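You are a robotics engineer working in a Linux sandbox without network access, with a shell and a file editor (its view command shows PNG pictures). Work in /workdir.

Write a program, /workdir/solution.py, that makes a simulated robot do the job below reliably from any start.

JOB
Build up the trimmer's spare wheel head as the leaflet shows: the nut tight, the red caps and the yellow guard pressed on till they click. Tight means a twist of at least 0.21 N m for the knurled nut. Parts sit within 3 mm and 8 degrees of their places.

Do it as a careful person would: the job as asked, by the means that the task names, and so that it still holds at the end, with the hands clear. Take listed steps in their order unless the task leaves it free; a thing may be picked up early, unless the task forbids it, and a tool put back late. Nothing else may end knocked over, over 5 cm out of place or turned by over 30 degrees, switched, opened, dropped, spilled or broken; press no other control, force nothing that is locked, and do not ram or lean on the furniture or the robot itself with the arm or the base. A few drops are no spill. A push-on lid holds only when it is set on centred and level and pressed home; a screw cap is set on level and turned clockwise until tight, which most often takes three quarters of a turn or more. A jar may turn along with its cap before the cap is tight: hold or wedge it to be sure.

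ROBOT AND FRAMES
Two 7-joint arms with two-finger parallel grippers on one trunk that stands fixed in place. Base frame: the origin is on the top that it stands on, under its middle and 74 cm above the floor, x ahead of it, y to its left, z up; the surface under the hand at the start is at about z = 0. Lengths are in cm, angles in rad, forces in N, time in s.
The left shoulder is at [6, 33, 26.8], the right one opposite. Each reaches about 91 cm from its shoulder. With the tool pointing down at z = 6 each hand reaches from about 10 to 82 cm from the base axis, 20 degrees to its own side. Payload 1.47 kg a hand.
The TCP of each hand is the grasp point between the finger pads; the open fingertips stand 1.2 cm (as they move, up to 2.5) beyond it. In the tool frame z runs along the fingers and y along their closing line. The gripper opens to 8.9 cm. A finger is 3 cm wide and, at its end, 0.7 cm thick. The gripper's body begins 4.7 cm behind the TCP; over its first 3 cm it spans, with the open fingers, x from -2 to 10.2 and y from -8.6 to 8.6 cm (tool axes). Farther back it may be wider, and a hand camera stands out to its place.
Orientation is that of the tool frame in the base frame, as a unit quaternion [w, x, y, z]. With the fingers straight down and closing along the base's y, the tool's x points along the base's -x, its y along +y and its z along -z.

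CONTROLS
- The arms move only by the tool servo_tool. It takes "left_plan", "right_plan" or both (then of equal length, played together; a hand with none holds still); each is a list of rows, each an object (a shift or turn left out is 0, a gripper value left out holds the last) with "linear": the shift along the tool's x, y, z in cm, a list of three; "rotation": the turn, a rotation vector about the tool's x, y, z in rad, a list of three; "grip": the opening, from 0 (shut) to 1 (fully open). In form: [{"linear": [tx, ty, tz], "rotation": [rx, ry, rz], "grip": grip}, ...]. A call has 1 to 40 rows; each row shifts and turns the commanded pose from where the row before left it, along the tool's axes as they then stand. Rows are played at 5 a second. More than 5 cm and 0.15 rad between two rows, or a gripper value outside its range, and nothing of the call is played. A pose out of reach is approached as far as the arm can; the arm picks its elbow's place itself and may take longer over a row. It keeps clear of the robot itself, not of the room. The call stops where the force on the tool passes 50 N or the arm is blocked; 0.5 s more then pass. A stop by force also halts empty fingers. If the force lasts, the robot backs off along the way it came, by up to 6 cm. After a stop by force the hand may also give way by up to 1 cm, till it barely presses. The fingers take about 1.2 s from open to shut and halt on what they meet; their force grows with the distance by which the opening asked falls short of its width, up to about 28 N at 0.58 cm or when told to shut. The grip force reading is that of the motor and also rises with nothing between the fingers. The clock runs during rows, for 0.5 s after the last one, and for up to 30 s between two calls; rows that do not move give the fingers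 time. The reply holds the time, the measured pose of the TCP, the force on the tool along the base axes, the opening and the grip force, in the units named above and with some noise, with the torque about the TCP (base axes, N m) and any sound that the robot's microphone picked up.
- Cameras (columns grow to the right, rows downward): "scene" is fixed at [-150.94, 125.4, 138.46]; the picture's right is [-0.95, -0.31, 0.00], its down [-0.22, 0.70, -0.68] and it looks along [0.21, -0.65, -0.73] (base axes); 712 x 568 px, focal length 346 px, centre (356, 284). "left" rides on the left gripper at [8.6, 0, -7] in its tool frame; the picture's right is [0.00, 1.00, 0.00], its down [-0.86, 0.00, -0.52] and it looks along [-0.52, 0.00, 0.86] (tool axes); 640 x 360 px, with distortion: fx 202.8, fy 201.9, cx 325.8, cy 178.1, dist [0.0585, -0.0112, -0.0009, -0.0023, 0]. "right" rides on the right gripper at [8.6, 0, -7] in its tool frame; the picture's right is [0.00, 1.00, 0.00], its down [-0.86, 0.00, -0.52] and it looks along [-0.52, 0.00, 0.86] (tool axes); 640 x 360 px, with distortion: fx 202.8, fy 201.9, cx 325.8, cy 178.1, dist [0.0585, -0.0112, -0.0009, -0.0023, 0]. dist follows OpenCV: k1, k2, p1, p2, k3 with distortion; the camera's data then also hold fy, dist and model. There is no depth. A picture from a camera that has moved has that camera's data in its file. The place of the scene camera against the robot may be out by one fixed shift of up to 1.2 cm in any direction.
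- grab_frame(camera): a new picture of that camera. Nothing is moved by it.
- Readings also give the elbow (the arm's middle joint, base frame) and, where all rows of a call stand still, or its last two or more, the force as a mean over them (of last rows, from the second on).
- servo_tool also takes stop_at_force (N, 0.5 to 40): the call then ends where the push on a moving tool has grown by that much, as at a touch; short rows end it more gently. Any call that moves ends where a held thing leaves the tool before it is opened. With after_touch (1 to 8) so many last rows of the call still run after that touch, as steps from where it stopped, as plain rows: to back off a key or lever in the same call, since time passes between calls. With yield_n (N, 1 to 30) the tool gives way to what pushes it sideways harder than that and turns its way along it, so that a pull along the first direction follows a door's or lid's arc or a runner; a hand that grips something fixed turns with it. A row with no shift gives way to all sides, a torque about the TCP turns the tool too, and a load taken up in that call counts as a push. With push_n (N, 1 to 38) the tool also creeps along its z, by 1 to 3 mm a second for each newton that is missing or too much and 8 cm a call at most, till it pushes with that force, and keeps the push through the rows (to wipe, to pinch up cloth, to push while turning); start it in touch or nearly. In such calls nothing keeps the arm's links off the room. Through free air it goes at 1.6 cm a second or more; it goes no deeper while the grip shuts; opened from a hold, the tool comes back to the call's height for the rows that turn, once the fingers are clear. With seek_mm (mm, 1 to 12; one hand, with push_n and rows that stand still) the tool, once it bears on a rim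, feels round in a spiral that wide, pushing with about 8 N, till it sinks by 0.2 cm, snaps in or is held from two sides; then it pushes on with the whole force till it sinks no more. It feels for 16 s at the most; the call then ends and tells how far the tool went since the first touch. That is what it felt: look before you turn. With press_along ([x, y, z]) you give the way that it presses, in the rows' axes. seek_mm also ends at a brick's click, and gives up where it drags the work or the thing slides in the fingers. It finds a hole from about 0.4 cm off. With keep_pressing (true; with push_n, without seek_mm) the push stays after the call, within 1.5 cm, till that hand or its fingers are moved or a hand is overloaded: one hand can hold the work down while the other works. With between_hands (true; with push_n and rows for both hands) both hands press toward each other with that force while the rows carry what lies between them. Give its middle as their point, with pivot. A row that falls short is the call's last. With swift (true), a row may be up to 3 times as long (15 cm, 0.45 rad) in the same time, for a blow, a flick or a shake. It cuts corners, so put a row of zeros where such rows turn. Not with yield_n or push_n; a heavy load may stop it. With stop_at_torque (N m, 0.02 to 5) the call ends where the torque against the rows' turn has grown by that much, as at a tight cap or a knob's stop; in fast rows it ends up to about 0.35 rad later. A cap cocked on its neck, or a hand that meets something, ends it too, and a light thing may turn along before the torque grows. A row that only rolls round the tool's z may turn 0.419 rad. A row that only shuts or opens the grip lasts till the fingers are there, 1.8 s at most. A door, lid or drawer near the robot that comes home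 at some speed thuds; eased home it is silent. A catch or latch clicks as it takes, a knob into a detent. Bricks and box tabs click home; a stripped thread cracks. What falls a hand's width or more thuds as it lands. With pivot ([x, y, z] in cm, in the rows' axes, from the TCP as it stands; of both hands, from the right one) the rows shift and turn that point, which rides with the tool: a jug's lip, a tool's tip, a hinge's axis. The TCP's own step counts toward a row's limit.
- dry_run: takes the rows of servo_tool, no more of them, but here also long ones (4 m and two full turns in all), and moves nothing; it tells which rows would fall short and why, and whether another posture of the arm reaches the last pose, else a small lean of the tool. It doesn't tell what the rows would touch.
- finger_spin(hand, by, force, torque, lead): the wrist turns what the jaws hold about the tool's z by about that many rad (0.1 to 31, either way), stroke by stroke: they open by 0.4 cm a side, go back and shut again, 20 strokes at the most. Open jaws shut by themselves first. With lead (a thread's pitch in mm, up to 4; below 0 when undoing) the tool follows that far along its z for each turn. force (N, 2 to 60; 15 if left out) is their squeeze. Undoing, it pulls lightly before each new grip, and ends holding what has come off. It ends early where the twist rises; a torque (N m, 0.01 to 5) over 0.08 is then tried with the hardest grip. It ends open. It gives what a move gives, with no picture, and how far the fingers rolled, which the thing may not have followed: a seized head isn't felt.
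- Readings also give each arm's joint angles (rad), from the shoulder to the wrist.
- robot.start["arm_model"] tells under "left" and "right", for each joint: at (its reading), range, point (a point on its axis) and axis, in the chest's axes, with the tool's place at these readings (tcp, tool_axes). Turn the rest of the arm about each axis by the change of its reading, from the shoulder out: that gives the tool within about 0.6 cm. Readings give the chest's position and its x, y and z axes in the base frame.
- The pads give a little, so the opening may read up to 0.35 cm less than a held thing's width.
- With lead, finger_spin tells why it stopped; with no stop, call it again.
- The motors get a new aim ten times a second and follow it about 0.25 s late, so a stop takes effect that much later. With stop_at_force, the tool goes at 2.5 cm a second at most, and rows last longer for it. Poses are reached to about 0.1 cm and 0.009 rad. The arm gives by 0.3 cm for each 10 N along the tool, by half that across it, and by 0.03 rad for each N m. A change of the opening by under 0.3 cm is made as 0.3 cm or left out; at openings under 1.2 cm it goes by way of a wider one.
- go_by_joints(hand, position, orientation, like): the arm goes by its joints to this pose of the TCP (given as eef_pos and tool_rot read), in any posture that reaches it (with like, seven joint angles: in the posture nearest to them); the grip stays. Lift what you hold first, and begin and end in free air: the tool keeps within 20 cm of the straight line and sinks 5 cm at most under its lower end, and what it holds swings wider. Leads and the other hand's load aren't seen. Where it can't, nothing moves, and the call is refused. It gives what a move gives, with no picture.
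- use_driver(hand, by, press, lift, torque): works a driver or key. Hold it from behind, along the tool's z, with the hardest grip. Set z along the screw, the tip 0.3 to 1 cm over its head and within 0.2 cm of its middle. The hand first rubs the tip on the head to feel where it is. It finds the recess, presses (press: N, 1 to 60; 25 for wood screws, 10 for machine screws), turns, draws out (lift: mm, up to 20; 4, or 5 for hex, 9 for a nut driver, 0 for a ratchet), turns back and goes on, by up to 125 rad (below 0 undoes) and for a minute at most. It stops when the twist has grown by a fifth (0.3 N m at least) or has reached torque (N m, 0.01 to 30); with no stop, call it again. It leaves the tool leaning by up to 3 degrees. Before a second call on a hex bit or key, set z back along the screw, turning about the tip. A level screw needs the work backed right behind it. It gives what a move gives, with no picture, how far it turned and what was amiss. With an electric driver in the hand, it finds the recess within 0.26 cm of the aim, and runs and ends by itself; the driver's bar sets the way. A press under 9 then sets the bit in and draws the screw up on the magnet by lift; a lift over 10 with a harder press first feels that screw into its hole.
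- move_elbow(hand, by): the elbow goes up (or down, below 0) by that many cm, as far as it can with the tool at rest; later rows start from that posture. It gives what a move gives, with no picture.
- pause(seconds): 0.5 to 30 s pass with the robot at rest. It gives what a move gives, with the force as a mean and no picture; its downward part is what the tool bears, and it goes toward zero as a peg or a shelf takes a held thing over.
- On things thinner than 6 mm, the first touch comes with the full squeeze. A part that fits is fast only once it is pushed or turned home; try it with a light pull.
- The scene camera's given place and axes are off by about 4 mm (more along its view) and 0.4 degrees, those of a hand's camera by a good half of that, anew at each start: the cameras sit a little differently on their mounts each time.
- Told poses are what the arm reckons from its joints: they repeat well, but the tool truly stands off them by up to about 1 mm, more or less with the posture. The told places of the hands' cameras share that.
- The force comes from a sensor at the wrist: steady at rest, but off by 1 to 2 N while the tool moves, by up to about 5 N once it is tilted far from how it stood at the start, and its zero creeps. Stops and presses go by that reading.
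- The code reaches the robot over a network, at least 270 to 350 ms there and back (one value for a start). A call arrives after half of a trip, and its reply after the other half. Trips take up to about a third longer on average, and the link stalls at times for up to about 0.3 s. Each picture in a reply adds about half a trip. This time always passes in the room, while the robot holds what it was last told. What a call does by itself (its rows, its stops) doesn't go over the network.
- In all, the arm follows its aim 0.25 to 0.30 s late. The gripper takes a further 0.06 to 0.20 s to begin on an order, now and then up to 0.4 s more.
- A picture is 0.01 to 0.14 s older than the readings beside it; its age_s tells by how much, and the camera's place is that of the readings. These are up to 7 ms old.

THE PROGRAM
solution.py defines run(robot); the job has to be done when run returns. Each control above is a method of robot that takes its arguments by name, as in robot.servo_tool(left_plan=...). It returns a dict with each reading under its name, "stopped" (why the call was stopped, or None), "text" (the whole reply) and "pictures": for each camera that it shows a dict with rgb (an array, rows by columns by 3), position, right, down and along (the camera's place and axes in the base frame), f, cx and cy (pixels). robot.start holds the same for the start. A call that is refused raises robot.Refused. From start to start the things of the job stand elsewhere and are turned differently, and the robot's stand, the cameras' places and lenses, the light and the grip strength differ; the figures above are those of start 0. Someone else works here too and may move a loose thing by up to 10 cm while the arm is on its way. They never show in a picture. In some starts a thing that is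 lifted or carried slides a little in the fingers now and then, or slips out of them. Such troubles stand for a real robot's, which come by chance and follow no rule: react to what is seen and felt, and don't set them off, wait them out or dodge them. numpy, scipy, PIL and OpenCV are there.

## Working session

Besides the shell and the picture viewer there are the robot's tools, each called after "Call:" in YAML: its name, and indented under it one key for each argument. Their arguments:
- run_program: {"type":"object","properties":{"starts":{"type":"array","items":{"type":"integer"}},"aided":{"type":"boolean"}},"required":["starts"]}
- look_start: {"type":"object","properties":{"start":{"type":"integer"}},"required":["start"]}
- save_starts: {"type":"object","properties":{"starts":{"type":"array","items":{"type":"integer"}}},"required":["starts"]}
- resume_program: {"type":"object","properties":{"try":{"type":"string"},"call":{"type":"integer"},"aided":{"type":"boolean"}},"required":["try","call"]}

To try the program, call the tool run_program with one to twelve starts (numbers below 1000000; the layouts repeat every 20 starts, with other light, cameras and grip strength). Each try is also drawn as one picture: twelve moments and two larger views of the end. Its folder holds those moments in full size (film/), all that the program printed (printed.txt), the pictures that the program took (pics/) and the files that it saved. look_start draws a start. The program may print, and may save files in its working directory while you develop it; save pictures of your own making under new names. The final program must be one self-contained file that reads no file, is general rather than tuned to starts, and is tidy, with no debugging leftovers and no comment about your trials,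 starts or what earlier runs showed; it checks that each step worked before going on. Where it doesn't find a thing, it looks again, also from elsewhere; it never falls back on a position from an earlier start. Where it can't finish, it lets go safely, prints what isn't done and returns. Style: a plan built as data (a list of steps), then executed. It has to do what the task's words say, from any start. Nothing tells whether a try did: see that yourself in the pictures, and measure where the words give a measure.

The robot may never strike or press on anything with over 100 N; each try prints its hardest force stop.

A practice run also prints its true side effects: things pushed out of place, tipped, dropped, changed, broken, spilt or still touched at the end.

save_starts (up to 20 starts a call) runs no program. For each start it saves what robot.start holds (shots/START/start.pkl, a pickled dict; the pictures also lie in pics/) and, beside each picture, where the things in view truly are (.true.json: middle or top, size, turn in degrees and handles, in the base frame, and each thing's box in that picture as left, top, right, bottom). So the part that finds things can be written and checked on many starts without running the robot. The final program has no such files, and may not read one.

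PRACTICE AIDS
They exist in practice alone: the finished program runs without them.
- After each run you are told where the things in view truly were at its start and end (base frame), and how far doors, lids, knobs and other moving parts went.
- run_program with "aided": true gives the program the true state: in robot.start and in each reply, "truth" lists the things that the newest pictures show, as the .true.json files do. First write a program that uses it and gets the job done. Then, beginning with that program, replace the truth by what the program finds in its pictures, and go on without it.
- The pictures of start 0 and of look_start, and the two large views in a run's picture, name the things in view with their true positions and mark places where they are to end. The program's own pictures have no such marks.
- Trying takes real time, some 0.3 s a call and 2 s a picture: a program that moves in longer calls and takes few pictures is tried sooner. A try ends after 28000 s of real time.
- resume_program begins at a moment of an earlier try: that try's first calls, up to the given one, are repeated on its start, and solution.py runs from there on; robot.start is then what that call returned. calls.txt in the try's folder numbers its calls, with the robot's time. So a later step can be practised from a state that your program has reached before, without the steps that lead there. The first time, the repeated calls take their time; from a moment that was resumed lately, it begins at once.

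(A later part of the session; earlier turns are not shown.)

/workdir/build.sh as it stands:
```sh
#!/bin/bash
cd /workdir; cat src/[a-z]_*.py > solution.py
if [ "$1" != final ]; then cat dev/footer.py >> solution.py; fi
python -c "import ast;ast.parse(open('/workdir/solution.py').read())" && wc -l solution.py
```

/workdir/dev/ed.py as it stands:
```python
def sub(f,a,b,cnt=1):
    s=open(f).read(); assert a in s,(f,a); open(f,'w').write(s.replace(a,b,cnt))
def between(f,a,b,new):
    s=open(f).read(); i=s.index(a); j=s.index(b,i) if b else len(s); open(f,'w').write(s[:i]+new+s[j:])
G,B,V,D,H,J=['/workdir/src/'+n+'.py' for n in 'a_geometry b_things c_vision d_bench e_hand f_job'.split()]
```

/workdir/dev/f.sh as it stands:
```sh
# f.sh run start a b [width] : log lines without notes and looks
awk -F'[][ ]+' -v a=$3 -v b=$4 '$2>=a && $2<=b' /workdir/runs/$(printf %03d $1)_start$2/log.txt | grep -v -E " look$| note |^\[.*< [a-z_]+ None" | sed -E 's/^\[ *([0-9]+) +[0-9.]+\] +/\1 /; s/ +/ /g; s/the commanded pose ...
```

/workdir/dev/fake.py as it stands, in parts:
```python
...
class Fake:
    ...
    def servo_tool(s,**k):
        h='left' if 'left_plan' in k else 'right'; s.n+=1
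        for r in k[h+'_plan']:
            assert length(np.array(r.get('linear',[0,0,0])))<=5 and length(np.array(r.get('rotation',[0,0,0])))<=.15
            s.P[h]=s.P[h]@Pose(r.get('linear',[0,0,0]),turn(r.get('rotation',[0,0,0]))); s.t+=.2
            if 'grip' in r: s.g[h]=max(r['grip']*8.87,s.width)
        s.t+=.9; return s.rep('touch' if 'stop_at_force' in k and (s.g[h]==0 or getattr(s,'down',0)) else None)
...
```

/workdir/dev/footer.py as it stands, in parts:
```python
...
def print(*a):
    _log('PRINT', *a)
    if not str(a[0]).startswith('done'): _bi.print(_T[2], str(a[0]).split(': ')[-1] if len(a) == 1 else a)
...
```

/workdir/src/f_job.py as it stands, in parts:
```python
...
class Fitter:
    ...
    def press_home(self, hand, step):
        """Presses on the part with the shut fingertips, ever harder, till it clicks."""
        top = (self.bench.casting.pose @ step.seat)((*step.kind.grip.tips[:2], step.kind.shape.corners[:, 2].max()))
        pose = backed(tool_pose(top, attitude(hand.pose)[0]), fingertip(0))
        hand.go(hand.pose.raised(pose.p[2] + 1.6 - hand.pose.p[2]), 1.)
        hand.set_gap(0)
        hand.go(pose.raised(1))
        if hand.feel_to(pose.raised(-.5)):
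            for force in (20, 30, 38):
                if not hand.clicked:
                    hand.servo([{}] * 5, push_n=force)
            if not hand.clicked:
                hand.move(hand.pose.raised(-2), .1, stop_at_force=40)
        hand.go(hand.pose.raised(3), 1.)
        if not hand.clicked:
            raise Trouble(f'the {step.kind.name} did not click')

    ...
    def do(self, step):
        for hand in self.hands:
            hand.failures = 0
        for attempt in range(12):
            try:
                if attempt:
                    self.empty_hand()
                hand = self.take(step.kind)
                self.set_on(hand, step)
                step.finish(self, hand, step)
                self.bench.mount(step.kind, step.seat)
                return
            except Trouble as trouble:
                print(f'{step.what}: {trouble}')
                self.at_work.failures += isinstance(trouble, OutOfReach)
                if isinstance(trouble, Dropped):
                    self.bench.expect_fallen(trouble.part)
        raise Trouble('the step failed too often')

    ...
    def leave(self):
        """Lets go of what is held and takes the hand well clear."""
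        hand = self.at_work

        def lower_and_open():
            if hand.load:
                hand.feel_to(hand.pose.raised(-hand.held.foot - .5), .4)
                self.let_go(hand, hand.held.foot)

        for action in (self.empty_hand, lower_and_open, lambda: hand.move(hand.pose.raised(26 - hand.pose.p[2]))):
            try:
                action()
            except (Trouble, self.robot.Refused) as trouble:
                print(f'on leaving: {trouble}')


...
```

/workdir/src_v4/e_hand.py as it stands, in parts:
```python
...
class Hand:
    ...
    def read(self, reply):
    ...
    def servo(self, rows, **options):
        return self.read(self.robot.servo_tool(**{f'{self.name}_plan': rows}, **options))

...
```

View /tmp/a.png

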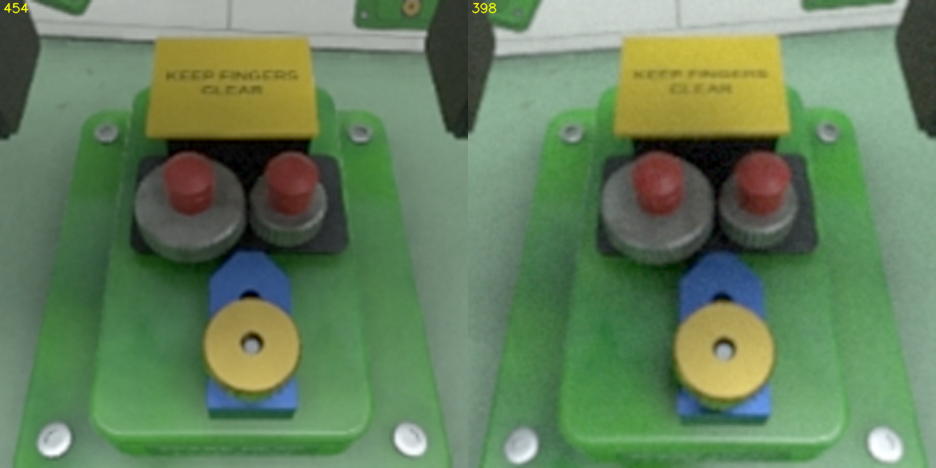

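```bash
cd /workdir && grep -n "press_home" runs/028_start145/log.txt runs/028_start143/log.txt; a=$(grep "> set_on" runs/028_start145/log.txt | tail -2 | head -1 | cut -c2-4); bash dev/f.sh 28 145 $a 999 200 | head -90
```

```text
runs/028_start145/log.txt:284:[203  348.1] > press_home [left red cap pressed on the le]
runs/028_start145/log.txt:292:[210  359.8] < press_home None cpu0.0 
runs/028_start145/log.txt:329:[234  396.4] > press_home [right red cap pressed on the ri]
runs/028_start145/log.txt:338:[242  410.5] < press_home None cpu0.0 
runs/028_start145/log.txt:491:[344  738.3] > press_home [left yellow guard pressed on t]
runs/028_start145/log.txt:540:[380  806.8] > press_home [right yellow guard pressed on t]
runs/028_start145/log.txt:550:[389  823.8] < press_home None cpu0.0 
runs/028_start143/log.txt:316:[226  371.6] > press_home [right red cap pressed on the le]
runs/028_start143/log.txt:324:[233  383.5] < press_home None cpu0.0 
runs/028_start143/log.txt:365:[263  427.7] > press_home [left red cap pressed on the ri]
runs/028_start143/log.txt:373:[270  439.8] < press_home None cpu0.0 
runs/028_start143/log.txt:505:[356  745.8] > press_home [left yellow guard pressed on t]
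runs/028_start143/log.txt:515:[365  762.7] < press_home None cpu0.0 
336 l servo 3 T([34.81 27.07 7.17] y-120.3 l[0.4 1.2]) F [-0.4, 0.5, -1.2] gap 5.61 j [ 1.4 -0.9 -1.3 2.1] 
336 > set_on [left yellow guard pressed on t]
338 l servo 33 T([37.55 -7.91 14.52] y0.0 l[-0.2 0.3]) F [-0.8, 0.2, -1.0] gap 5.61 j [ 2.9 -1.2 -1.5 -1.5] 
339 l servo 2 T([37.66 -8. 12.89] y0.1 l[0. 0.6]) F [-0.4, 0.6, -0.4] gap 5.61 j [ 2.9 -1.2 -1.5 -1.5] 
339 > check_hold [left]
340 refit check_hold <finger guard [36.308 -8.037 8.088] y-0.0 t0.1 s1.00> d [ 0.009 -0.034 0.062] [ 0. -0.1 0.2] sup0.73 fill [0.99]
340 refit check_hold <head casting [33.056 -8.11 0.008] y0.2 t0.0 s1.00> d [-0.072 -0.142 0.003] [-0. -0. 0.1] sup0.71 fill [0.32]
341 l servo 1 T([37.51 -8.06 12.62] y0.2 l[0.5 0.5]) F [-0.4, 0.3, -0.6] gap 5.61 j [ 2.9 -1.2 -1.5 -1.5] 
342 l servo 1 T([37.59 -8.09 12.62] y0.2 l[-0.2 0.2]) F [-0.4, 0.3, -1.1] gap 5.61 j [ 2.9 -1.3 -1.5 -1.5] 
343 l servo 34 {'stop_at_force': 4} T([37.58 -8.03 9.52] y0.2 l[-0.2 0.2]) F [-0.1, 1.0, -0.4] gap 5.61 j [ 2.9 -1.3 -1.6 -1.5] ["stopped in row 33 (left hand): the force on the tool changed by as muc
344 l servo 1 T([37.58 -8.03 9.51] y0.1 l[-0.2 0.2]) F [-0.2, 0.4, -0.7] gap 6.4 j [ 2.9 -1.3 -1.6 -1.5] 
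344 > press_home [left yellow guard pressed on t]
345 l servo 4 T([37.61 -8.04 12.94] y0.2 l[-0.2 0.2]) F [-0.5, 0.3, -0.7] gap 6.4 j [ 2.9 -1.2 -1.5 -1.5] 
346 l servo 1 T([37.61 -8.04 12.91] y0.2 l[-0.2 0.2]) F [-0.3, 0.1, -0.8] gap 0.0 j [ 2.9 -1.2 -1.5 -1.5] 
347 l servo 1 T([37.65 -8.05 12.28] y0.2 l[ 0.2 -0. ]) F [-0.5, 0.4, -0.4] gap 0.0 j [ 2.9 -1.2 -1.5 -1.5] 
348 l servo 15 {'stop_at_force': 4} T([37.62 -8.14 11.51] y-0.3 l[0.2 0. ]) F [-0.4, 0.3, 0.4] gap 0.0 j [ 2.9 -1.3 -1.5 -1.5] ["stopped in row 10 (left hand): the force on the tool changed by as much
349 l servo 5 {'push_n': 20} T([37.63 -8.27 11.46] y-0.3 l[-0.1 -0.1]) F [-1.8, 5.6, 20.2] gap 0.0 j [ 2.9 -1.3 -1.5 -1.5] [('M', [0.06, 0.03, -0.03])]
350 l servo 5 {'push_n': 30} T([37.64 -8.27 11.45] y-0.3 l[-0.1 -0.1]) F [-3.2, 10.2, 29.3] gap 0.0 j [ 2.9 -1.3 -1.5 -1.5] [('M', [0.15, 0.08, -0.04])]
351 l servo 5 {'push_n': 38} T([37.64 -8.26 11.44] y-0.3 l[-0.1 -0.2]) F [-4.3, 14.3, 38.2] gap 0.0 j [ 2.9 -1.3 -1.5 -1.5] [('M', [0.27, 0.14, -0.06])]
352 l servo 20 {'stop_at_force': 40} T([37.65 -8.27 11.52] y-0.5 l[-0.1 -0.1]) F [-0.7, 1.4, 3.0] gap 0.0 j [ 2.9 -1.2 -1.5 -1.5] ['stops so far: 1, the hardest at 52 N', 'stopped in row 6 (left hand)
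353 l servo 3 T([37.6 -8.2 14.42] y-0.5 l[-0.1 -0.1]) F [-0.4, 0.2, -0.8] gap 0.0 j [ 2.9 -1.2 -1.5 -1.5] ['stops so far: 1, the hardest at 52 N']
353 PRINT yellow guard pressed on the rear pins: the finger guard did not click
353 > empty_hand []
354 l servo 1 T([37.61 -8.21 14.41] y-0.5 l[-0.1 -0.2]) F [-0.5, 0.2, -0.7] gap 0.0 j [ 2.9 -1.2 -1.5 -1.5] ['stops so far: 1, the hardest at 52 N']
354 > inspect [right <finger guard [36.253 -8.087 4.71 ] y0.2 t0.3 s1.00>]
356 l servo 13 T([28.97 48.04 24.02] y90.1 l[ 0.1 -0.1]) F [-0.6, 0.5, -0.4] gap 0.0 j [ 1.1 -1.7 -0.8 -1. ] ['stops so far: 1, the hardest at 52 N']
358 r servo 10 T([36.37 -8.13 14.72] y-36.2 l[-0.2 -0.2]) F [-0.6, 0.9, -0.3] gap 8.84 j [ 1.3 -0.2 -0.6 -1.7] ['stops so far: 1, the hardest at 52 N']
361 r servo 10 T([36.26 -8.12 14.83] y-108.2 l[-0.2 -0.1]) F [-0.2, 1.1, -0.3] gap 8.84 j [ 1.1 -0.2 -0.4 -0.5] ['stops so far: 1, the hardest at 52 N']
362 < inspect [<finger guard [36.333 -8.036 4.699] y-0.3 t0.5 s0.72> [v359 v362]] cpu6.9 
364 r servo 10 T([37.71 -7.99 14.47] y179.9 l[0.2 0.5]) F [-0.5, 1.1, -0.2] gap 7.29 j [ 1.1 -0.1 -0.4 0.7] ['stops so far: 1, the hardest at 52 N']
364 > close_on [right <finger guard [36.333 -8.036 4.699] y-0.3 t0.5 s0.72> G(T([37.71 -8.02 9.39] y179.7 l[0.3 0.3]) gap7.2 sd0True c0.9) [v359 v362]]
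365 r servo 1 T([37.67 -7.94 12.36] y-179.9 l[0.2 0.3]) F [-0.5, 1.3, 0.0] gap 7.23 j [ 1.1 -0.1 -0.4 0.7] ['stops so far: 1, the hardest at 52 N']
366 r servo 8 {'stop_at_force': 4} T([37.65 -8. 9.45] y179.7 l[0.2 0.3]) F [-0.3, 1.3, 0.0] gap 7.23 j [ 1.1 0. -0.4 0.7] ['stops so far: 1, the hardest at 52 N']
367 refit close_on <finger guard [36.323 -8.042 4.736] y-0.2 t0.5 s0.72> d [-0.01 -0.006 0.037] [-0. -0. 0.1] sup0.49 fill [0.94]
367 refit close_on <finger guard [36.309 -8.032 4.715] y-0.3 t0.4 s0.72> d [-0.024 0.004 0.017] [-0. 0.3 -0. ] sup0.58 fill [0.98, 0.98, 0.94]
368 r servo 1 T([37.64 -8. 9.45] y179.3 l[0.2 0.3]) F [-0.6, 1.4, 0.2] gap 5.61 j [ 1.1 0. -0.4 0.7] ['stops so far: 1, the hardest at 52 N']
369 r servo 3 T([37.67 -8.01 10.93] y179.3 l[0.1 0.3]) F [-0.6, 1.2, -0.6] gap 5.61 j [ 1. -0. -0.4 0.7] ['stops so far: 1, the hardest at 52 N']
369 > set_on [right yellow guard pressed on t]
371 r servo 3 T([37.63 -8.04 16.56] y179.2 l[0.5 0.3]) F [-0.5, 1.2, -0.4] gap 5.61 j [ 1. -0.2 -0.4 0.7] ['stops so far: 1, the hardest at 52 N']
372 r servo 1 T([37.55 -8.02 14.56] y-179.8 l[0. 0.6]) F [-0.5, 1.0, -0.3] gap 5.61 j [ 1. -0.1 -0.4 0.7] ['stops so far: 1, the hardest at 52 N']
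373 r servo 2 T([37.54 -8.15 12.78] y-179.8 l[-0.1 0.2]) F [-0.5, 1.3, -0.2] gap 5.61 j [ 1. -0.1 -0.4 0.7] ['stops so far: 1, the hardest at 52 N']
373 > check_hold [right]
374 refit check_hold <finger guard [36.057 -8.127 8.093] y0.3 t2.2 s1.00> d [-0.143 -0.02 -0.046] [ 0.1 -2.1 -0.1] sup0.74 fill [1.0]
374 refit check_hold <head casting [33.106 -8.008 0.09 ] y0.0 t0.0 s1.00> d [0.049 0.101 0.083] [-0. -0. -0.1] sup0.51 fill [0.41]
375 r servo 1 T([37.74 -8.02 12.6 ] y-179.7 l[0. 0.2]) F [-0.6, 1.1, -0.4] gap 5.61 j [ 1. -0.1 -0.4 0.7] ['stops so far: 1, the hardest at 52 N']
376 r servo 1 T([37.63 -7.94 12.59] y179.8 l[-0.1 0.2]) F [-0.5, 1.1, -0.3] gap 5.61 j [ 1. -0.1 -0.4 0.7] ['stops so far: 1, the hardest at 52 N']
377 r servo 1 T([37.66 -8.1 12.6 ] y179.8 l[0.2 0.7]) F [-0.8, 1.1, -0.5] gap 5.61 j [ 1. -0.1 -0.4 0.7] ['stops so far: 1, the hardest at 52 N']
378 r servo 1 T([37.73 -8. 12.56] y-179.8 l[-0.1 0.2]) F [-0.5, 1.1, -0.5] gap 5.61 j [ 1. -0.1 -0.4 0.7] ['stops so far: 1, the hardest at 52 N']
379 r servo 34 {'stop_at_force': 4} T([37.71 -7.98 9.44] y179.8 l[-0. 0.2]) F [-0.5, 1.2, 0.5] gap 5.61 j [ 1. 0. -0.4 0.7] ['stops so far: 1, the hardest at 52 N', "stopped in row 34 (right hand): th
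380 r servo 1 T([37.71 -7.99 9.43] y179.8 l[-0. 0.2]) F [-0.4, 1.2, 0.0] gap 6.4 j [ 1. 0. -0.4 0.7] ['stops so far: 1, the hardest at 52 N']
380 > press_home [right yellow guard pressed on t]
381 r servo 4 T([37.67 -8.04 12.97] y179.8 l[-0.1 0.3]) F [-0.6, 1.1, 0.0] gap 6.4 j [ 1. -0.1 -0.3 0.7] ['stops so far: 1, the hardest at 52 N']
382 r servo 1 T([37.67 -8.03 12.97] y179.8 l[-0. 0.2]) F [-0.4, 1.0, -0.3] gap 0.0 j [ 1. -0.1 -0.3 0.7] ['stops so far: 1, the hardest at 52 N']
383 r servo 1 T([37.7 -7.98 12.4 ] y179.8 l[-0. 0.2]) F [-0.5, 1.1, -0.1] gap 0.0 j [ 1. -0.1 -0.3 0.7] ['stops so far: 1, the hardest at 52 N']
384 r servo 16 {'stop_at_force': 4} T([37.69 -7.91 11.53] y179.8 l[-0. 0.2]) F [-0.5, 1.1, 0.5] gap 0.0 j [ 1. -0. -0.3 0.7] ['stops so far: 1, the hardest at 52 N', "stopped in row 13 (right hand): t
385 r servo 5 {'push_n': 20} T([37.76 -7.9 11.48] y-180.0 l[-0.2 -0.1]) F [-7.0, -4.1, 20.1] gap 0.0 j [ 1. -0. -0.3 0.7] ['stops so far: 1, the hardest at 52 N', ('M', [-0.3, 0.17, 0.07])]
386 r servo 5 {'push_n': 30} T([37.79 -7.87 11.44] y180.0 l[-0.3 -0.2]) F [-8.3, -6.7, 29.8] gap 0.0 j [ 1. -0. -0.3 0.7] ['stops so far: 1, the hardest at 52 N', ('M', [-0.35, 0.33, 0.13])]
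387 r servo 5 {'push_n': 38} T([37.73 -7.92 11.34] y-180.0 l[-0.2 -0.2]) F [-14.8, -10.3, 38.3] gap 0.0 j [ 1. -0. -0.3 0.7] ['heard: snap', 'stops so far: 1, the hardest at 52 N', ('M', [-0.47, 0.34,
388 r servo 3 T([37.69 -8. 12.71] y-180.0 l[-0.2 -0.2]) F [-0.4, 1.2, -0.1] gap 0.0 j [ 1. -0.1 -0.3 0.7] ['stops so far: 1, the hardest at 52 N']
389 r servo 2 T([37.71 -7.89 14.39] y-180.0 l[-0.2 -0.2]) F [-0.6, 1.3, -0.1] gap 0.0 j [ 1. -0.1 -0.3 0.7] ['stops so far: 1, the hardest at 52 N']
389 PRINT done: yellow guard pressed on the rear pins
391 r servo 25 T([31.08 -7.93 14.55] y0.1 l[-0.3 -0.3]) F [-0.6, 1.4, 0.0] gap 0.0 j [ 1.3 -0.3 -0.5 -2.2] ['stops so far: 1, the hardest at 52 N']
392 r servo 1 T([31.11 -7.94 14.54] y0.0 l[-0.3 -0.3]) F [-0.4, 1.4, 0.0] gap 8.88 j [ 1.3 -0.3 -0.5 -2.2] ['stops so far: 1, the hardest at 52 N']
393 refit check_seat <spindle cap [33.102 -6.546 6.721] y0.0 t0.6 s1.00> d [-0.001 0.004 0.031] [-0.1 -0.6 -0. ] sup0.70 fill [1.0]
393 refit check_seat <spindle cap [33.106 -9.995 6.716] y0.0 t0.7 s1.00> d [0.001 0.01 0.024] [-0.5 -0.5 0. ] sup0.67 fill [1.0]
393 refit check_seat <knurled nut [27.291 -8.575 6.304] y0.0 t1.3 s1.00> d [-0.003 0.004 0.015] [-0.6 -1.1 0. ] sup0.60 fill [0.86]
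393 refit check_seat <finger guard [36.276 -8.001 4.675] y-0.2 t0.4 s1.00> d [ 0.002 0.003 -0.016] [-0. -0.4 -0.2] sup0.71 fill [0.95]
393 PRINT done: the finished head looked over
393 > empty_hand []
394 r servo 1 T([31.11 -7.94 14.54] y0.0 l[-0.3 -0.3]) F [-0.4, 1.4, 0.0] gap 8.88 j [ 1.3 -0.3 -0.5 -2.2] ['stops so far: 1, the hardest at 52 N']
395 r servo 3 T([31.15 -8.04 26.01] y0.0 l[-0.3 -0.3]) F [-0.4, 1.1, -0.1] gap 8.88 j [ 1.3 -0.5 -0.5 -2.2] ['stops so far: 1, the hardest at 52 N']
```

```bash
cd /workdir && cat dev/resume.py; sed -n '345,354p' runs/028_start145/calls.txt | cut -c1-200; cat > solution.py <<'E'
import numpy as np
def run(robot):
    def show(tag, r):
        print(tag, r['left_eef_pos'], r['left_contact_force'], r['left_moment'], [l for l in r['text'].split('\n') if l.startswith(('heard','stop'))])
        return r
    show('start', robot.start)
    for f in (12, 20, 26, 32, 38):
        r = show(f'y{f}', robot.servo_tool(left_plan=[{}] * 5, push_n=f, yield_n=2))
        if 'snap' in r['text']: break
    show('pause', robot.pause(seconds=1))
E
```

```text
# ================================================================ DEV: resume with the first DONE steps counted as mounted
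_run2, _fc = run, Fitter.find_casting
def _sv(self, hand):
    _fc(self, hand)
    self.bench.mounted = self.bench.mounted or [Thing(s.kind, s.seat) for s in _DONE]
Fitter.find_casting = _sv
def run(robot):
    global _DONE
    _DONE = PLAN[:DONE]; PLAN[:] = PLAN[DONE:LAST]
    robot.start['pictures'] = {h: robot.grab_frame(camera=h)['pictures'][h] for h in ('left', 'right')}
    _run2(robot)
345 740.0 s servo_tool
346 741.9 s servo_tool
347 743.0 s servo_tool
348 745.9 s servo_tool
349 747.7 s servo_tool
350 749.6 s servo_tool
351 751.6 s servo_tool
352 753.6 s servo_tool
353 755.0 s servo_tool
354 756.1 s servo_tool
```

Call:
resume_program:
  try: "028_start145"
  call: 348

```text
start 145: the program ran to its end; ended at 755 s after 5 calls; force stops 0; side effects: head guard is still touched; picture: runs/029_start145/film.png
truly, at the start (base frame, cm): flanged bush middle [32.0, -40.6, 1.9], turned -150.0 degrees; dust shield middle [38.1, 16.6, 2.6], turned 174.0 degrees; spare feed wheel middle [26.5, -41.1, 1.5], turned -96.0 degrees; spare pinch wheel middle [37.0, -37.4, 1.5], turned -105.0 degrees; spindle cap middle [26.3, -36.8, 1.7], turned -179.0 degrees; knurled nut middle [26.1, -32.2, 1.7], turned 47.0 degrees; finger guard middle [35.5, 28.3, 3.1], turned 149.0 degrees; wheel head leaflet middle [58.3, -1.4, 13.3], turned -89.0 degrees; head casting middle [33.0, -8.0, 3.7], turned -90.0 degrees; wheel board middle [31.6, -35.6, 0.5], turned -96.0 degrees; guard board middle [32.0, 20.5, 0.8], turned -90.0 degrees
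truly, at the end (base frame, cm): flanged bush middle [33.0, -10.0, 5.6], turned -114.0 degrees; dust shield middle [33.7, -8.2, 6.0], turned -90.0 degrees; spare pinch wheel middle [33.0, -10.0, 5.9], turned -39.0 degrees; finger guard middle [36.2, -8.0, 6.8], turned -90.0 degrees; head casting middle [33.0, -8.0, 3.7], turned -90.0 degrees; wheel head leaflet middle [58.3, -1.4, 13.3], turned -89.0 degrees; wheel board middle [31.6, -35.6, 0.5], turned -96.0 degrees; stacking jig middle [47.0, -8.0, -12.4], turned -90.0 degrees; guard board middle [32.0, 20.5, 0.8], turned -90.0 degrees; blue-dot right sole middle [35.0, 16.0, -16.1], turned 179.0 degrees; sandal jig middle [47.0, -8.0, -26.0], turned -90.0 degrees; press plate board middle [47.0, -36.0, -17.2], turned -90.0 degrees; sole board middle [47.0, 20.0, -17.5], turned -90.0 degrees
start [37.61, -8.14, 11.52] [-0.4, 0.3, 0.4] [-0.08, -0.05, -0.02] ["stopped in row 10 (left hand): the force on the tool changed by as much as was asked; the commanded pose now lies on the row's line, as far along as the tool got"]
y12 [37.62, -8.14, 11.48] [-0.3, 1.7, 11.2] [-0.03, 0.02, -0.01] []
y20 [37.62, -8.14, 11.45] [-0.3, 2.2, 19.2] [-0.02, 0.0, -0.01] []
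y26 [37.6, -8.14, 11.43] [0.0, 1.7, 25.2] [0.0, 0.01, -0.01] []
y32 [37.59, -8.06, 11.35] [0.1, 1.0, 31.1] [-0.01, 0.06, -0.06] ['heard: snap']
pause [37.59, -8.06, 11.35] [-0.1, 1.0, 31.2] [0.0, 0.03, -0.05] []
```

```bash
cd /workdir && cp -r src src_v5 && cat > /tmp/e.py <<'E'
exec(open('/workdir/dev/ed.py').read())
sub(J,'''        """Presses on the part with the shut fingertips, ever harder, till it clicks."""''','''        """Presses on the part with the shut fingertips, ever harder, till it clicks. Giving way sideways keeps the push straight."""''')
sub(J,"hand.servo([{}] * 5, push_n=force)","hand.servo([{}] * 5, push_n=force, yield_n=2)")
sub(J,'''            except Trouble as trouble:
                print(f'{step.what}: {trouble}')''','''            except (Trouble, self.robot.Refused) as trouble:
                print(f'{step.what}: {trouble}')''')
E
python /tmp/e.py && ./build.sh && diff -r src src_v5
```

```text
1765 solution.py
diff -r src/f_job.py src_v5/f_job.py
425c425
<         """Presses on the part with the shut fingertips, ever harder, till it clicks. Giving way sideways keeps the push straight."""
---
>         """Presses on the part with the shut fingertips, ever harder, till it clicks."""
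434c434
<                     hand.servo([{}] * 5, push_n=force, yield_n=2)
---
>                     hand.servo([{}] * 5, push_n=force)
473c473
<             except (Trouble, self.robot.Refused) as trouble:
---
>             except Trouble as trouble:
```

Call:
run_program:
  starts: [154,155,156,157,158,159,160,161,162,163,164,165]

```text
start 154: the program ran to its end; ended at 882 s after 408 calls; force stops 0; side effects: none; picture: runs/030_start154/film.png
truly, at the start (base frame, cm): flanged bush middle [38.6, -36.7, 1.9], turned -85.0 degrees; dust shield middle [34.5, 21.3, 2.4], turned 5.0 degrees; spare feed wheel middle [31.0, -37.7, 1.5], turned -32.0 degrees; spare pinch wheel middle [36.2, -25.6, 1.5], turned -159.0 degrees; edge guide middle [25.3, 20.3, 1.7], turned -85.0 degrees; spindle cap middle [27.3, -32.4, 1.7], turned 49.0 degrees; spindle cap middle [28.1, 25.9, 1.7], turned 20.0 degrees; knurled nut middle [26.4, -25.4, 1.7], turned 171.0 degrees; finger guard middle [35.8, 27.8, 3.1], turned 88.0 degrees; wheel board middle [32.1, -30.7, 0.5], turned -85.0 degrees; head casting middle [33.0, -3.0, 3.7], turned -90.0 degrees; wheel head leaflet middle [58.3, -4.4, 13.3], turned -89.0 degrees; guard board middle [31.0, 22.3, 0.8], turned -85.0 degrees
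truly, at the end (base frame, cm): dust shield middle [33.7, -3.2, 6.0], turned -89.0 degrees; spare feed wheel middle [32.9, -1.5, 5.9], turned -104.0 degrees; spare pinch wheel middle [32.9, -4.9, 5.9], turned 43.0 degrees; edge guide middle [28.4, -3.6, 5.4], turned -90.0 degrees; spindle cap middle [33.0, -1.5, 7.4], turned 139.0 degrees; spindle cap middle [33.0, -5.0, 7.4], turned 3.0 degrees; knurled nut middle [27.2, -3.6, 7.0], turned 143.0 degrees; finger guard middle [36.2, -3.0, 6.8], turned -90.0 degrees; head casting middle [33.0, -3.0, 3.7], turned -90.0 degrees; wheel board middle [32.1, -30.7, 0.5], turned -85.0 degrees; wheel head leaflet middle [58.3, -4.4, 13.3], turned -89.0 degrees; guard board middle [31.0, 22.3, 0.8], turned -85.0 degrees
190 the feed wheel was not between the fingers
end at call 408 time 882.2 cpu 68

start 155: the program ran to its end; ended at 817 s after 376 calls; force stops 0; side effects: none; picture: runs/030_start155/film.png
truly, at the start (base frame, cm): flanged bush middle [45.9, 9.4, 1.0], turned 12.0 degrees; flanged bush middle [26.0, -28.8, 1.9], turned -45.0 degrees; dust shield middle [37.8, 24.1, 2.4], turned 13.0 degrees; spare feed wheel middle [33.6, -37.1, 1.5], turned -174.0 degrees; spare pinch wheel middle [38.8, -28.4, 1.5], turned -117.0 degrees; edge guide middle [29.4, 24.4, 1.7], turned 67.0 degrees; spindle cap middle [35.9, -31.9, 1.7], turned 24.0 degrees; spindle cap middle [31.2, 31.4, 1.7], turned 65.0 degrees; knurled nut middle [31.7, -26.6, 1.7], turned 11.0 degrees; finger guard middle [37.2, 31.5, 3.1], turned -83.0 degrees; head casting middle [33.0, -3.0, 3.7], turned -90.0 degrees; wheel head leaflet middle [58.3, -4.8, 13.3], turned -90.0 degrees; wheel board middle [31.2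, -31.2, 0.5], turned -117.0 degrees; guard board middle [33.3, 24.7, 0.8], turned -83.0 degrees
truly, at the end (base frame, cm): dust shield middle [33.8, -3.1, 6.0], turned -90.0 degrees; spare feed wheel middle [33.0, -1.5, 5.9], turned 106.0 degrees; spare pinch wheel middle [33.0, -5.0, 5.9], turned -85.0 degrees; edge guide middle [28.4, -3.6, 5.4], turned -90.0 degrees; spindle cap middle [33.0, -1.5, 7.4], turned 163.0 degrees; spindle cap middle [33.0, -5.0, 7.4], turned 34.0 degrees; knurled nut middle [27.2, -3.6, 7.0], turned -7.0 degrees; finger guard middle [36.2, -3.0, 6.8], turned -90.0 degrees; head casting middle [33.0, -3.0, 3.7], turned -90.0 degrees; wheel board middle [31.2, -31.2, 0.5], turned -117.0 degrees; wheel head leaflet middle [58.3, -4.8, 13.3], turned -90.0 degrees; guard board middle [33.3, 24.7, 0.8], turned -83.0 degrees
end at call 376 time 817.3 cpu 71

start 156: the program ran to its end; ended at 724 s after 351 calls; force stops 0; side effects: none; picture: runs/030_start156/film.png
truly, at the start (base frame, cm): flanged bush middle [31.5, 14.3, 0.8], turned 12.0 degrees; flanged bush middle [29.8, -26.2, 1.9], turned 125.0 degrees; dust shield middle [32.1, 23.6, 2.6], turned -93.0 degrees; spare feed wheel middle [26.6, -32.9, 1.5], turned -83.0 degrees; spare pinch wheel middle [33.1, -20.9, 1.5], turned 92.0 degrees; edge guide middle [20.7, 27.2, 1.7], turned -93.0 degrees; spindle cap middle [23.1, -20.3, 1.7], turned -83.0 degrees; spindle cap middle [25.5, 30.9, 1.7], turned -139.0 degrees; knurled nut middle [28.0, -21.0, 1.7], turned -179.0 degrees; finger guard middle [31.6, 34.3, 3.1], turned -93.0 degrees; wheel head leaflet middle [54.2, -2.4, 13.3], turned -89.0 degrees; wheel board middle [30.4, -26.4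, 0.5], turned -83.0 degrees; head casting middle [28.0, 2.0, 3.7], turned -90.0 degrees; guard board middle [26.6, 28.4, 0.8], turned -93.0 degrees
truly, at the end (base frame, cm): dust shield middle [28.7, 1.8, 6.0], turned -90.0 degrees; spare feed wheel middle [27.9, 3.5, 5.9], turned 112.0 degrees; spare pinch wheel middle [28.0, 0.0, 5.9], turned 151.0 degrees; edge guide middle [23.3, 1.5, 5.4], turned -90.0 degrees; spindle cap middle [28.0, 3.5, 7.4], turned 8.0 degrees; spindle cap middle [28.0, 0.0, 7.4], turned 116.0 degrees; knurled nut middle [22.2, 1.4, 7.0], turned 172.0 degrees; finger guard middle [31.2, 2.0, 6.8], turned -90.0 degrees; head casting middle [28.0, 2.0, 3.7], turned -90.0 degrees; wheel board middle [30.4, -26.4, 0.5], turned -83.0 degrees; wheel head leaflet middle [54.2, -2.4, 13.3], turned -89.0 degrees; guard board middle [26.6, 28.4, 0.8], turned -93.0 degrees
end at call 351 time 723.5 cpu 45

start 157: the program ran to its end; ended at 788 s after 372 calls; force stops 0; side effects: none; picture: runs/030_start157/film.png
truly, at the start (base frame, cm): flanged bush middle [38.5, -20.9, 1.9], turned 78.0 degrees; dust shield middle [37.7, 31.0, 2.6], turned -90.0 degrees; spare feed wheel middle [38.5, -27.6, 1.5], turned 179.0 degrees; spare pinch wheel middle [25.8, -19.6, 1.5], turned 45.0 degrees; edge guide middle [26.1, 34.1, 1.7], turned -90.0 degrees; spindle cap middle [25.5, -14.5, 1.7], turned -90.0 degrees; spindle cap middle [32.2, 31.4, 1.7], turned -153.0 degrees; knurled nut middle [32.3, -26.1, 1.7], turned -14.0 degrees; finger guard middle [33.1, 39.9, 3.1], turned -89.0 degrees; wheel board middle [32.0, -21.5, 0.5], turned -90.0 degrees; head casting middle [33.0, 7.0, 3.7], turned -90.0 degrees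; wheel head leaflet middle [58.4, 3.5, 13.3], turned -93.0 degrees; guard board middle [32.0, 35.6, 0.8], turned -90.0 degrees
truly, at the end (base frame, cm): dust shield middle [33.8, 6.8, 6.0], turned -90.0 degrees; spare feed wheel middle [33.0, 8.5, 5.9], turned 74.0 degrees; spare pinch wheel middle [33.0, 5.0, 5.9], turned 11.0 degrees; edge guide middle [28.3, 6.5, 5.4], turned -89.0 degrees; spindle cap middle [33.0, 5.0, 7.4], turned -103.0 degrees; spindle cap middle [33.0, 8.5, 7.4], turned -140.0 degrees; knurled nut middle [27.2, 6.4, 7.0], turned -98.0 degrees; finger guard middle [36.2, 7.0, 6.8], turned -90.0 degrees; head casting middle [33.0, 7.0, 3.7], turned -90.0 degrees; wheel head leaflet middle [58.4, 3.5, 13.3], turned -93.0 degrees; wheel board middle [32.0, -21.5, 0.5], turned -90.0 degrees; guard board middle [32.0, 35.6, 0.8], turned -90.0 degrees
165 the pinch wheel slipped out of the fingers
302 the knurled nut slipped out of the fingers
end at call 372 time 788.0 cpu 45

start 158: the program ran to its end; ended at 860 s after 413 calls; force stops 0; side effects: none; picture: runs/030_start158/film.png
truly, at the start (base frame, cm): flanged bush middle [40.8, 34.2, 0.8], turned 58.0 degrees; flanged bush middle [22.9, -33.1, 1.9], turned -96.0 degrees; dust shield middle [33.0, 24.4, 2.6], turned -87.0 degrees; spare feed wheel middle [20.3, -25.9, 1.5], turned 173.0 degrees; spare pinch wheel middle [32.5, -20.5, 1.5], turned -90.0 degrees; edge guide middle [25.3, 28.4, 1.7], turned -148.0 degrees; spindle cap middle [26.2, -27.3, 1.7], turned 154.0 degrees; spindle cap middle [20.3, 34.3, 1.7], turned -87.0 degrees; knurled nut middle [33.6, -26.3, 1.7], turned 84.0 degrees; finger guard middle [31.5, 35.1, 3.1], turned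 -87.0 degrees; wheel head leaflet middle [53.4, 4.4, 13.3], turned -88.0 degrees; head casting middle [28.0, 2.0, 3.7], turned -90.0 degrees; wheel board middle [27.0, -26.5, 0.5], turned -90.0 degrees; guard board middle [27.1, 28.7, 0.8], turned -87.0 degrees
truly, at the end (base frame, cm): dust shield middle [28.8, 1.8, 6.0], turned -90.0 degrees; spare feed wheel middle [28.1, 3.4, 5.9], turned 121.0 degrees; spare pinch wheel middle [28.0, 0.0, 5.9], turned -23.0 degrees; edge guide middle [23.4, 1.4, 5.4], turned -90.0 degrees; spindle cap middle [28.0, 0.0, 7.4], turned 166.0 degrees; spindle cap middle [28.0, 3.4, 7.4], turned -162.0 degrees; knurled nut middle [22.2, 1.4, 7.0], turned 92.0 degrees; finger guard middle [31.2, 2.0, 6.8], turned -90.0 degrees; head casting middle [28.0, 2.0, 3.7], turned -90.0 degrees; wheel board middle [27.0, -26.5, 0.5], turned -90.0 degrees; wheel head leaflet middle [53.4, 4.4, 13.3], turned -88.0 degrees; guard board middle [27.0, 28.7, 0.8], turned -87.0 degrees
211 the feed wheel slipped out of the fingers
end at call 413 time 859.6 cpu 68

start 159: the program ran to its end; ended at 870 s after 409 calls; force stops 0; side effects: none; picture: runs/030_start159/film.png
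truly, at the start (base frame, cm): flanged bush middle [25.2, -26.5, 1.9], turned -83.0 degrees; dust shield middle [37.9, 30.4, 2.6], turned 125.0 degrees; spare feed wheel middle [37.7, -25.4, 1.5], turned 10.0 degrees; spare pinch wheel middle [32.5, -19.0, 1.5], turned -78.0 degrees; edge guide middle [25.2, 34.4, 1.7], turned 35.0 degrees; spindle cap middle [25.8, -16.1, 1.7], turned -99.0 degrees; spindle cap middle [30.8, 33.6, 1.7], turned -77.0 degrees; knurled nut middle [37.3, -19.2, 1.7], turned 8.0 degrees; finger guard middle [33.8, 42.0, 3.1], turned -117.0 degrees; wheel head leaflet middle [57.4, 10.6, 13.3], turned -91.0 degrees; head casting middle [33.0, 7.0, 3.7], turned -90.0 degrees; guard board middle [32.0, 35.9, 0.8], turned -100.0 degrees; wheel board middle [31.2, -24.0, 0.5], turned -99.0 degrees
truly, at the end (base frame, cm): dust shield middle [33.7, 6.7, 6.0], turned -90.0 degrees; spare feed wheel middle [33.0, 8.4, 5.9], turned -95.0 degrees; spare pinch wheel middle [32.9, 5.0, 5.9], turned -17.0 degrees; edge guide middle [28.4, 6.4, 5.4], turned -90.0 degrees; spindle cap middle [33.0, 5.0, 7.4], turned -128.0 degrees; spindle cap middle [33.0, 8.5, 7.4], turned -115.0 degrees; knurled nut middle [27.2, 6.4, 7.0], turned -11.0 degrees; finger guard middle [36.2, 7.0, 6.8], turned -90.0 degrees; head casting middle [33.0, 7.0, 3.7], turned -90.0 degrees; wheel head leaflet middle [57.4, 10.6, 13.3], turned -91.0 degrees; wheel board middle [31.2, -24.0, 0.5], turned -99.0 degrees; guard board middle [32.0, 35.9, 0.8], turned -100.0 degrees
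320 the finger guard slipped out of the fingers
end at call 409 time 870.0 cpu 60

start 160: the program ran to its end; ended at 765 s after 349 calls; force stops 0; side effects: none; picture: runs/030_start160/film.png
truly, at the start (base frame, cm): flanged bush middle [36.7, -26.3, 1.9], turned -84.0 degrees; dust shield middle [35.9, 30.3, 2.6], turned 82.0 degrees; spare feed wheel middle [36.1, -20.1, 1.5], turned -166.0 degrees; spare pinch wheel middle [36.3, -14.9, 1.5], turned -94.0 degrees; edge guide middle [28.5, 29.9, 1.7], turned 104.0 degrees; spindle cap middle [27.5, -15.3, 1.7], turned -151.0 degrees; knurled nut middle [29.9, -20.0, 1.7], turned -94.0 degrees; finger guard middle [35.1, 42.3, 3.1], turned -92.0 degrees; wheel head leaflet middle [59.8, 8.2, 13.3], turned -91.0 degrees; guard board middle [30.2, 36.3, 0.8], turned -92.0 degrees; head casting middle [33.0, 7.0, 3.7], turned -90.0 degrees; wheel board middle [30.3, -20.5, 0.5], turned -94.0 degrees
truly, at the end (base frame, cm): dust shield middle [33.7, 6.7, 6.0], turned -90.0 degrees; spare feed wheel middle [33.0, 8.4, 5.9], turned 83.0 degrees; spare pinch wheel middle [33.0, 5.0, 5.9], turned -34.0 degrees; edge guide middle [28.3, 6.4, 5.4], turned -90.0 degrees; spindle cap middle [33.0, 5.0, 7.4], turned 178.0 degrees; spindle cap middle [33.0, 8.5, 7.4], turned 121.0 degrees; knurled nut middle [27.2, 6.4, 7.0], turned -120.0 degrees; finger guard middle [36.2, 7.0, 6.8], turned -90.0 degrees; head casting middle [33.0, 7.0, 3.7], turned -90.0 degrees; wheel head leaflet middle [59.8, 8.2, 13.3], turned -91.0 degrees; wheel board middle [30.3, -20.5, 0.5], turned -94.0 degrees; guard board middle [30.2, 36.3, 0.8], turned -92.0 degrees
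137 the feed wheel was not between the fingers
end at call 349 time 764.8 cpu 42

start 161: the program ran to its end; ended at 823 s after 384 calls; force stops 0; side effects: none; picture: runs/030_start161/film.png
truly, at the start (base frame, cm): flanged bush middle [24.6, 30.7, 1.9], turned 156.0 degrees; flanged bush middle [35.3, -38.2, 1.9], turned -92.0 degrees; dust shield middle [25.8, 18.7, 1.9], turned -86.0 degrees; spare feed wheel middle [34.6, -32.7, 1.5], turned -112.0 degrees; spare pinch wheel middle [29.4, -26.5, 1.5], turned -82.0 degrees; edge guide middle [30.2, 31.9, 1.7], turned 88.0 degrees; spindle cap middle [27.5, -37.2, 1.7], turned -172.0 degrees; spindle cap middle [32.8, 22.1, 1.7], turned 10.0 degrees; knurled nut middle [26.1, -31.8, 1.7], turned 72.0 degrees; finger guard middle [36.5, 29.7, 3.1], turned 95.0 degrees; wheel head leaflet middle [56.9, 1.6, 13.3], turned -95.0 degrees; head casting middle [33.0, -3.0, 3.7], turned -90.0 degrees; wheel board middle [29.6, -31.4, 0.5], turned -92.0 degrees; guard board middle [32.0, 25.5, 0.8], turned -90.0 degrees
truly, at the end (base frame, cm): dust shield middle [33.7, -3.1, 6.0], turned -90.0 degrees; spare feed wheel middle [33.0, -1.6, 5.9], turned -170.0 degrees; spare pinch wheel middle [33.0, -5.0, 5.9], turned -38.0 degrees; edge guide middle [28.4, -3.6, 5.4], turned -90.0 degrees; spindle cap middle [33.0, -1.6, 7.4], turned -51.0 degrees; spindle cap middle [33.0, -5.0, 7.4], turned -5.0 degrees; knurled nut middle [27.2, -3.6, 7.0], turned 120.0 degrees; finger guard middle [36.2, -3.0, 6.8], turned -90.0 degrees; head casting middle [33.0, -3.0, 3.7], turned -90.0 degrees; wheel board middle [29.6, -31.4, 0.5], turned -92.0 degrees; wheel head leaflet middle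 [56.9, 1.6, 13.3], turned -95.0 degrees; guard board middle [32.0, 25.5, 0.8], turned -90.0 degrees
end at call 384 time 822.6 cpu 56

start 162: the program ran to its end; ended at 815 s after 377 calls; force stops 0; side effects: none; picture: runs/030_start162/film.png
truly, at the start (base frame, cm): flanged bush middle [40.2, 29.6, 1.0], turned -80.0 degrees; flanged bush middle [26.3, -11.0, 1.9], turned -173.0 degrees; dust shield middle [28.4, 38.4, 2.3], turned -178.0 degrees; spare feed wheel middle [20.7, -23.2, 1.5], turned 122.0 degrees; spare pinch wheel middle [31.8, -10.1, 1.5], turned -85.0 degrees; edge guide middle [20.8, 37.3, 1.7], turned 31.0 degrees; spindle cap middle [27.7, -23.0, 1.7], turned 99.0 degrees; spindle cap middle [24.5, 45.5, 1.7], turned -126.0 degrees; knurled nut middle [30.4, -14.9, 1.7], turned -158.0 degrees; finger guard middle [31.7, 46.7, 3.1], turned -90.0 degrees; wheel head leaflet middle [53.0, 7.2, 13.3], turned -89.0 degrees; wheel board middle [26.9, -16.6, 0.5], turned -85.0 degrees; head casting middle [28.0, 12.0, 3.7], turned -90.0 degrees; guard board middle [27.0, 40.5, 0.8], turned -90.0 degrees
truly, at the end (base frame, cm): dust shield middle [28.7, 11.8, 6.0], turned -90.0 degrees; spare feed wheel middle [28.0, 13.5, 5.9], turned 23.0 degrees; spare pinch wheel middle [28.0, 10.0, 5.9], turned -84.0 degrees; edge guide middle [23.3, 11.4, 5.4], turned -90.0 degrees; spindle cap middle [28.0, 13.5, 7.4], turned 82.0 degrees; spindle cap middle [28.0, 10.0, 7.4], turned 158.0 degrees; knurled nut middle [22.2, 11.4, 7.0], turned -82.0 degrees; finger guard middle [31.2, 12.0, 6.8], turned -90.0 degrees; head casting middle [28.0, 12.0, 3.7], turned -90.0 degrees; wheel head leaflet middle [53.0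, 7.2, 13.3], turned -89.0 degrees; guard board middle [27.0, 40.5, 0.8], turned -90.0 degrees; wheel board middle [26.9, -16.6, 0.5], turned -85.0 degrees
301 the right hand can't hold its place
end at call 377 time 814.7 cpu 52

start 163: the program ran to its end; ended at 973 s after 506 calls; force stops 0; side effects: none; picture: runs/030_start163/film.png
truly, at the start (base frame, cm): flanged bush middle [11.6, 9.7, 1.0], turned -102.0 degrees; flanged bush middle [20.3, -33.4, 1.9], turned 145.0 degrees; dust shield middle [33.0, 26.9, 2.6], turned -88.0 degrees; spare feed wheel middle [20.3, -23.7, 1.5], turned -4.0 degrees; spare pinch wheel middle [32.9, -21.8, 1.5], turned 8.0 degrees; edge guide middle [21.3, 29.5, 1.7], turned -88.0 degrees; spindle cap middle [24.3, -30.3, 1.7], turned -10.0 degrees; spindle cap middle [23.8, 34.7, 1.7], turned -112.0 degrees; knurled nut middle [25.3, -22.5, 1.7], turned 168.0 degrees; finger guard middle [29.2, 37.1, 3.1], turned -177.0 degrees; wheel head leaflet middle [53.5, -1.3, 13.3], turned -90.0 degrees; head casting middle [28.0, 2.0, 3.7], turned -90.0 degrees; wheel board middle [27.0, -26.5, 0.5], turned -90.0 degrees; guard board middle [27.1, 31.2, 0.8], turned -88.0 degrees
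truly, at the end (base frame, cm): dust shield middle [28.7, 1.8, 6.0], turned -90.0 degrees; spare feed wheel middle [27.9, 3.5, 5.9], turned -15.0 degrees; spare pinch wheel middle [28.0, 0.0, 5.9], turned 72.0 degrees; edge guide middle [23.3, 1.5, 5.4], turned -90.0 degrees; spindle cap middle [28.0, 3.5, 7.4], turned 12.0 degrees; spindle cap middle [28.0, 0.0, 7.4], turned -120.0 degrees; knurled nut middle [22.2, 1.4, 7.0], turned 165.0 degrees; finger guard middle [31.2, 2.0, 6.8], turned -90.0 degrees; head casting middle [28.0, 2.0, 3.7], turned -90.0 degrees; wheel board middle [27.0, -26.5, 0.5], turned -90.0 degrees; wheel head leaflet middle [53.5, -1.3, 13.3], turned -90.0 degrees; guard board middle [27.1, 31.2, 0.8], turned -88.0 degrees
163 the feed wheel slipped out of the fingers
266 the spindle cap slipped out of the fingers
end at call 506 time 973.3 cpu 54

start 164: the program ran to its end; ended at 882 s after 415 calls; force stops 1, the hardest at 51 N; side effects: none; picture: runs/030_start164/film.png
truly, at the start (base frame, cm): flanged bush middle [44.3, 17.9, 1.0], turned 20.0 degrees; flanged bush middle [34.6, -17.2, 1.9], turned -135.0 degrees; dust shield middle [39.2, 28.8, 2.6], turned 29.0 degrees; spare feed wheel middle [31.4, -27.2, 1.5], turned 57.0 degrees; spare pinch wheel middle [30.0, -14.5, 1.5], turned -92.0 degrees; edge guide middle [25.3, 30.5, 1.7], turned -178.0 degrees; spindle cap middle [37.5, -26.6, 1.7], turned 162.0 degrees; spindle cap middle [31.3, 32.4, 1.7], turned 48.0 degrees; knurled nut middle [25.4, -20.7, 1.7], turned 156.0 degrees; finger guard middle [33.3, 40.7, 3.1], turned 116.0 degrees; head casting middle [33.0, 7.0, 3.7], turned -90.0 degrees; wheel board middle [30.8, -20.3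, 0.5], turned -93.0 degrees; wheel head leaflet middle [59.2, 11.0, 13.3], turned -90.0 degrees; guard board middle [32.0, 35.5, 0.8], turned -90.0 degrees
truly, at the end (base frame, cm): dust shield middle [33.2, 7.9, 6.0], turned -85.0 degrees; spare feed wheel middle [32.4, 9.6, 5.9], turned -36.0 degrees; spare pinch wheel middle [32.7, 6.2, 5.9], turned 71.0 degrees; edge guide middle [27.8, 7.1, 5.4], turned -85.0 degrees; spindle cap middle [32.6, 6.1, 7.4], turned 175.0 degrees; spindle cap middle [32.3, 9.6, 7.4], turned 55.0 degrees; knurled nut middle [26.7, 7.0, 7.0], turned 151.0 degrees; finger guard middle [35.6, 8.4, 6.8], turned -85.0 degrees; head casting middle [32.4, 8.1, 3.7], turned -85.0 degrees; wheel head leaflet middle [59.2, 11.0, 13.3], turned -90.0 degrees; wheel board middle [30.8, -20.3, 0.5], turned -93.0 degrees; guard board middle [32.0, 35.5, 0.8], turned -90.0 degrees
142 no knurled nut was where it had been seen
169 no knurled nut was where it had been seen
413 spindle cap, spindle cap, knurled nut, finger guard
413 ('not done:', 'the last look at the finished head')
end at call 415 time 881.5 cpu 82

start 165: the program ran to its end; ended at 758 s after 358 calls; force stops 0; side effects: none; picture: runs/030_start165/film.png
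truly, at the start (base frame, cm): flanged bush middle [32.0, -40.6, 1.9], turned -150.0 degrees; dust shield middle [38.1, 16.6, 2.6], turned 174.0 degrees; spare feed wheel middle [26.5, -41.1, 1.5], turned -96.0 degrees; spare pinch wheel middle [37.0, -37.4, 1.5], turned -105.0 degrees; edge guide middle [28.4, 18.3, 1.7], turned 130.0 degrees; spindle cap middle [26.3, -36.8, 1.7], turned -179.0 degrees; knurled nut middle [26.1, -32.2, 1.7], turned 47.0 degrees; finger guard middle [35.5, 28.3, 3.1], turned 149.0 degrees; wheel head leaflet middle [58.3, -1.4, 13.3], turned -89.0 degrees; head casting middle [33.0, -8.0, 3.7], turned -90.0 degrees; guard board middle [32.0, 20.5, 0.8], turned -90.0 degrees
truly, at the end (base frame, cm): dust shield middle [33.7, -8.2, 6.0], turned -90.0 degrees; spare feed wheel middle [33.0, -6.6, 5.9], turned -166.0 degrees; spare pinch wheel middle [33.1, -10.0, 5.9], turned 94.0 degrees; edge guide middle [28.3, -8.6, 5.4], turned -90.0 degrees; spindle cap middle [33.0, -6.5, 7.4], turned -13.0 degrees; spindle cap middle [33.0, -10.0, 7.4], turned 67.0 degrees; knurled nut middle [27.2, -8.6, 7.0], turned 9.0 degrees; finger guard middle [36.2, -8.0, 6.8], turned -90.0 degrees; head casting middle [33.0, -8.0, 3.7], turned -90.0 degrees; wheel board middle [31.7, -35.6, 0.5], turned -96.0 degrees; wheel head leaflet middle [58.3, -1.4, 13.3], turned -89.0 degrees; guard board middle [32.0, 20.5, 0.8], turned -90.0 degrees
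end at call 358 time 758.0 cpu 38
```

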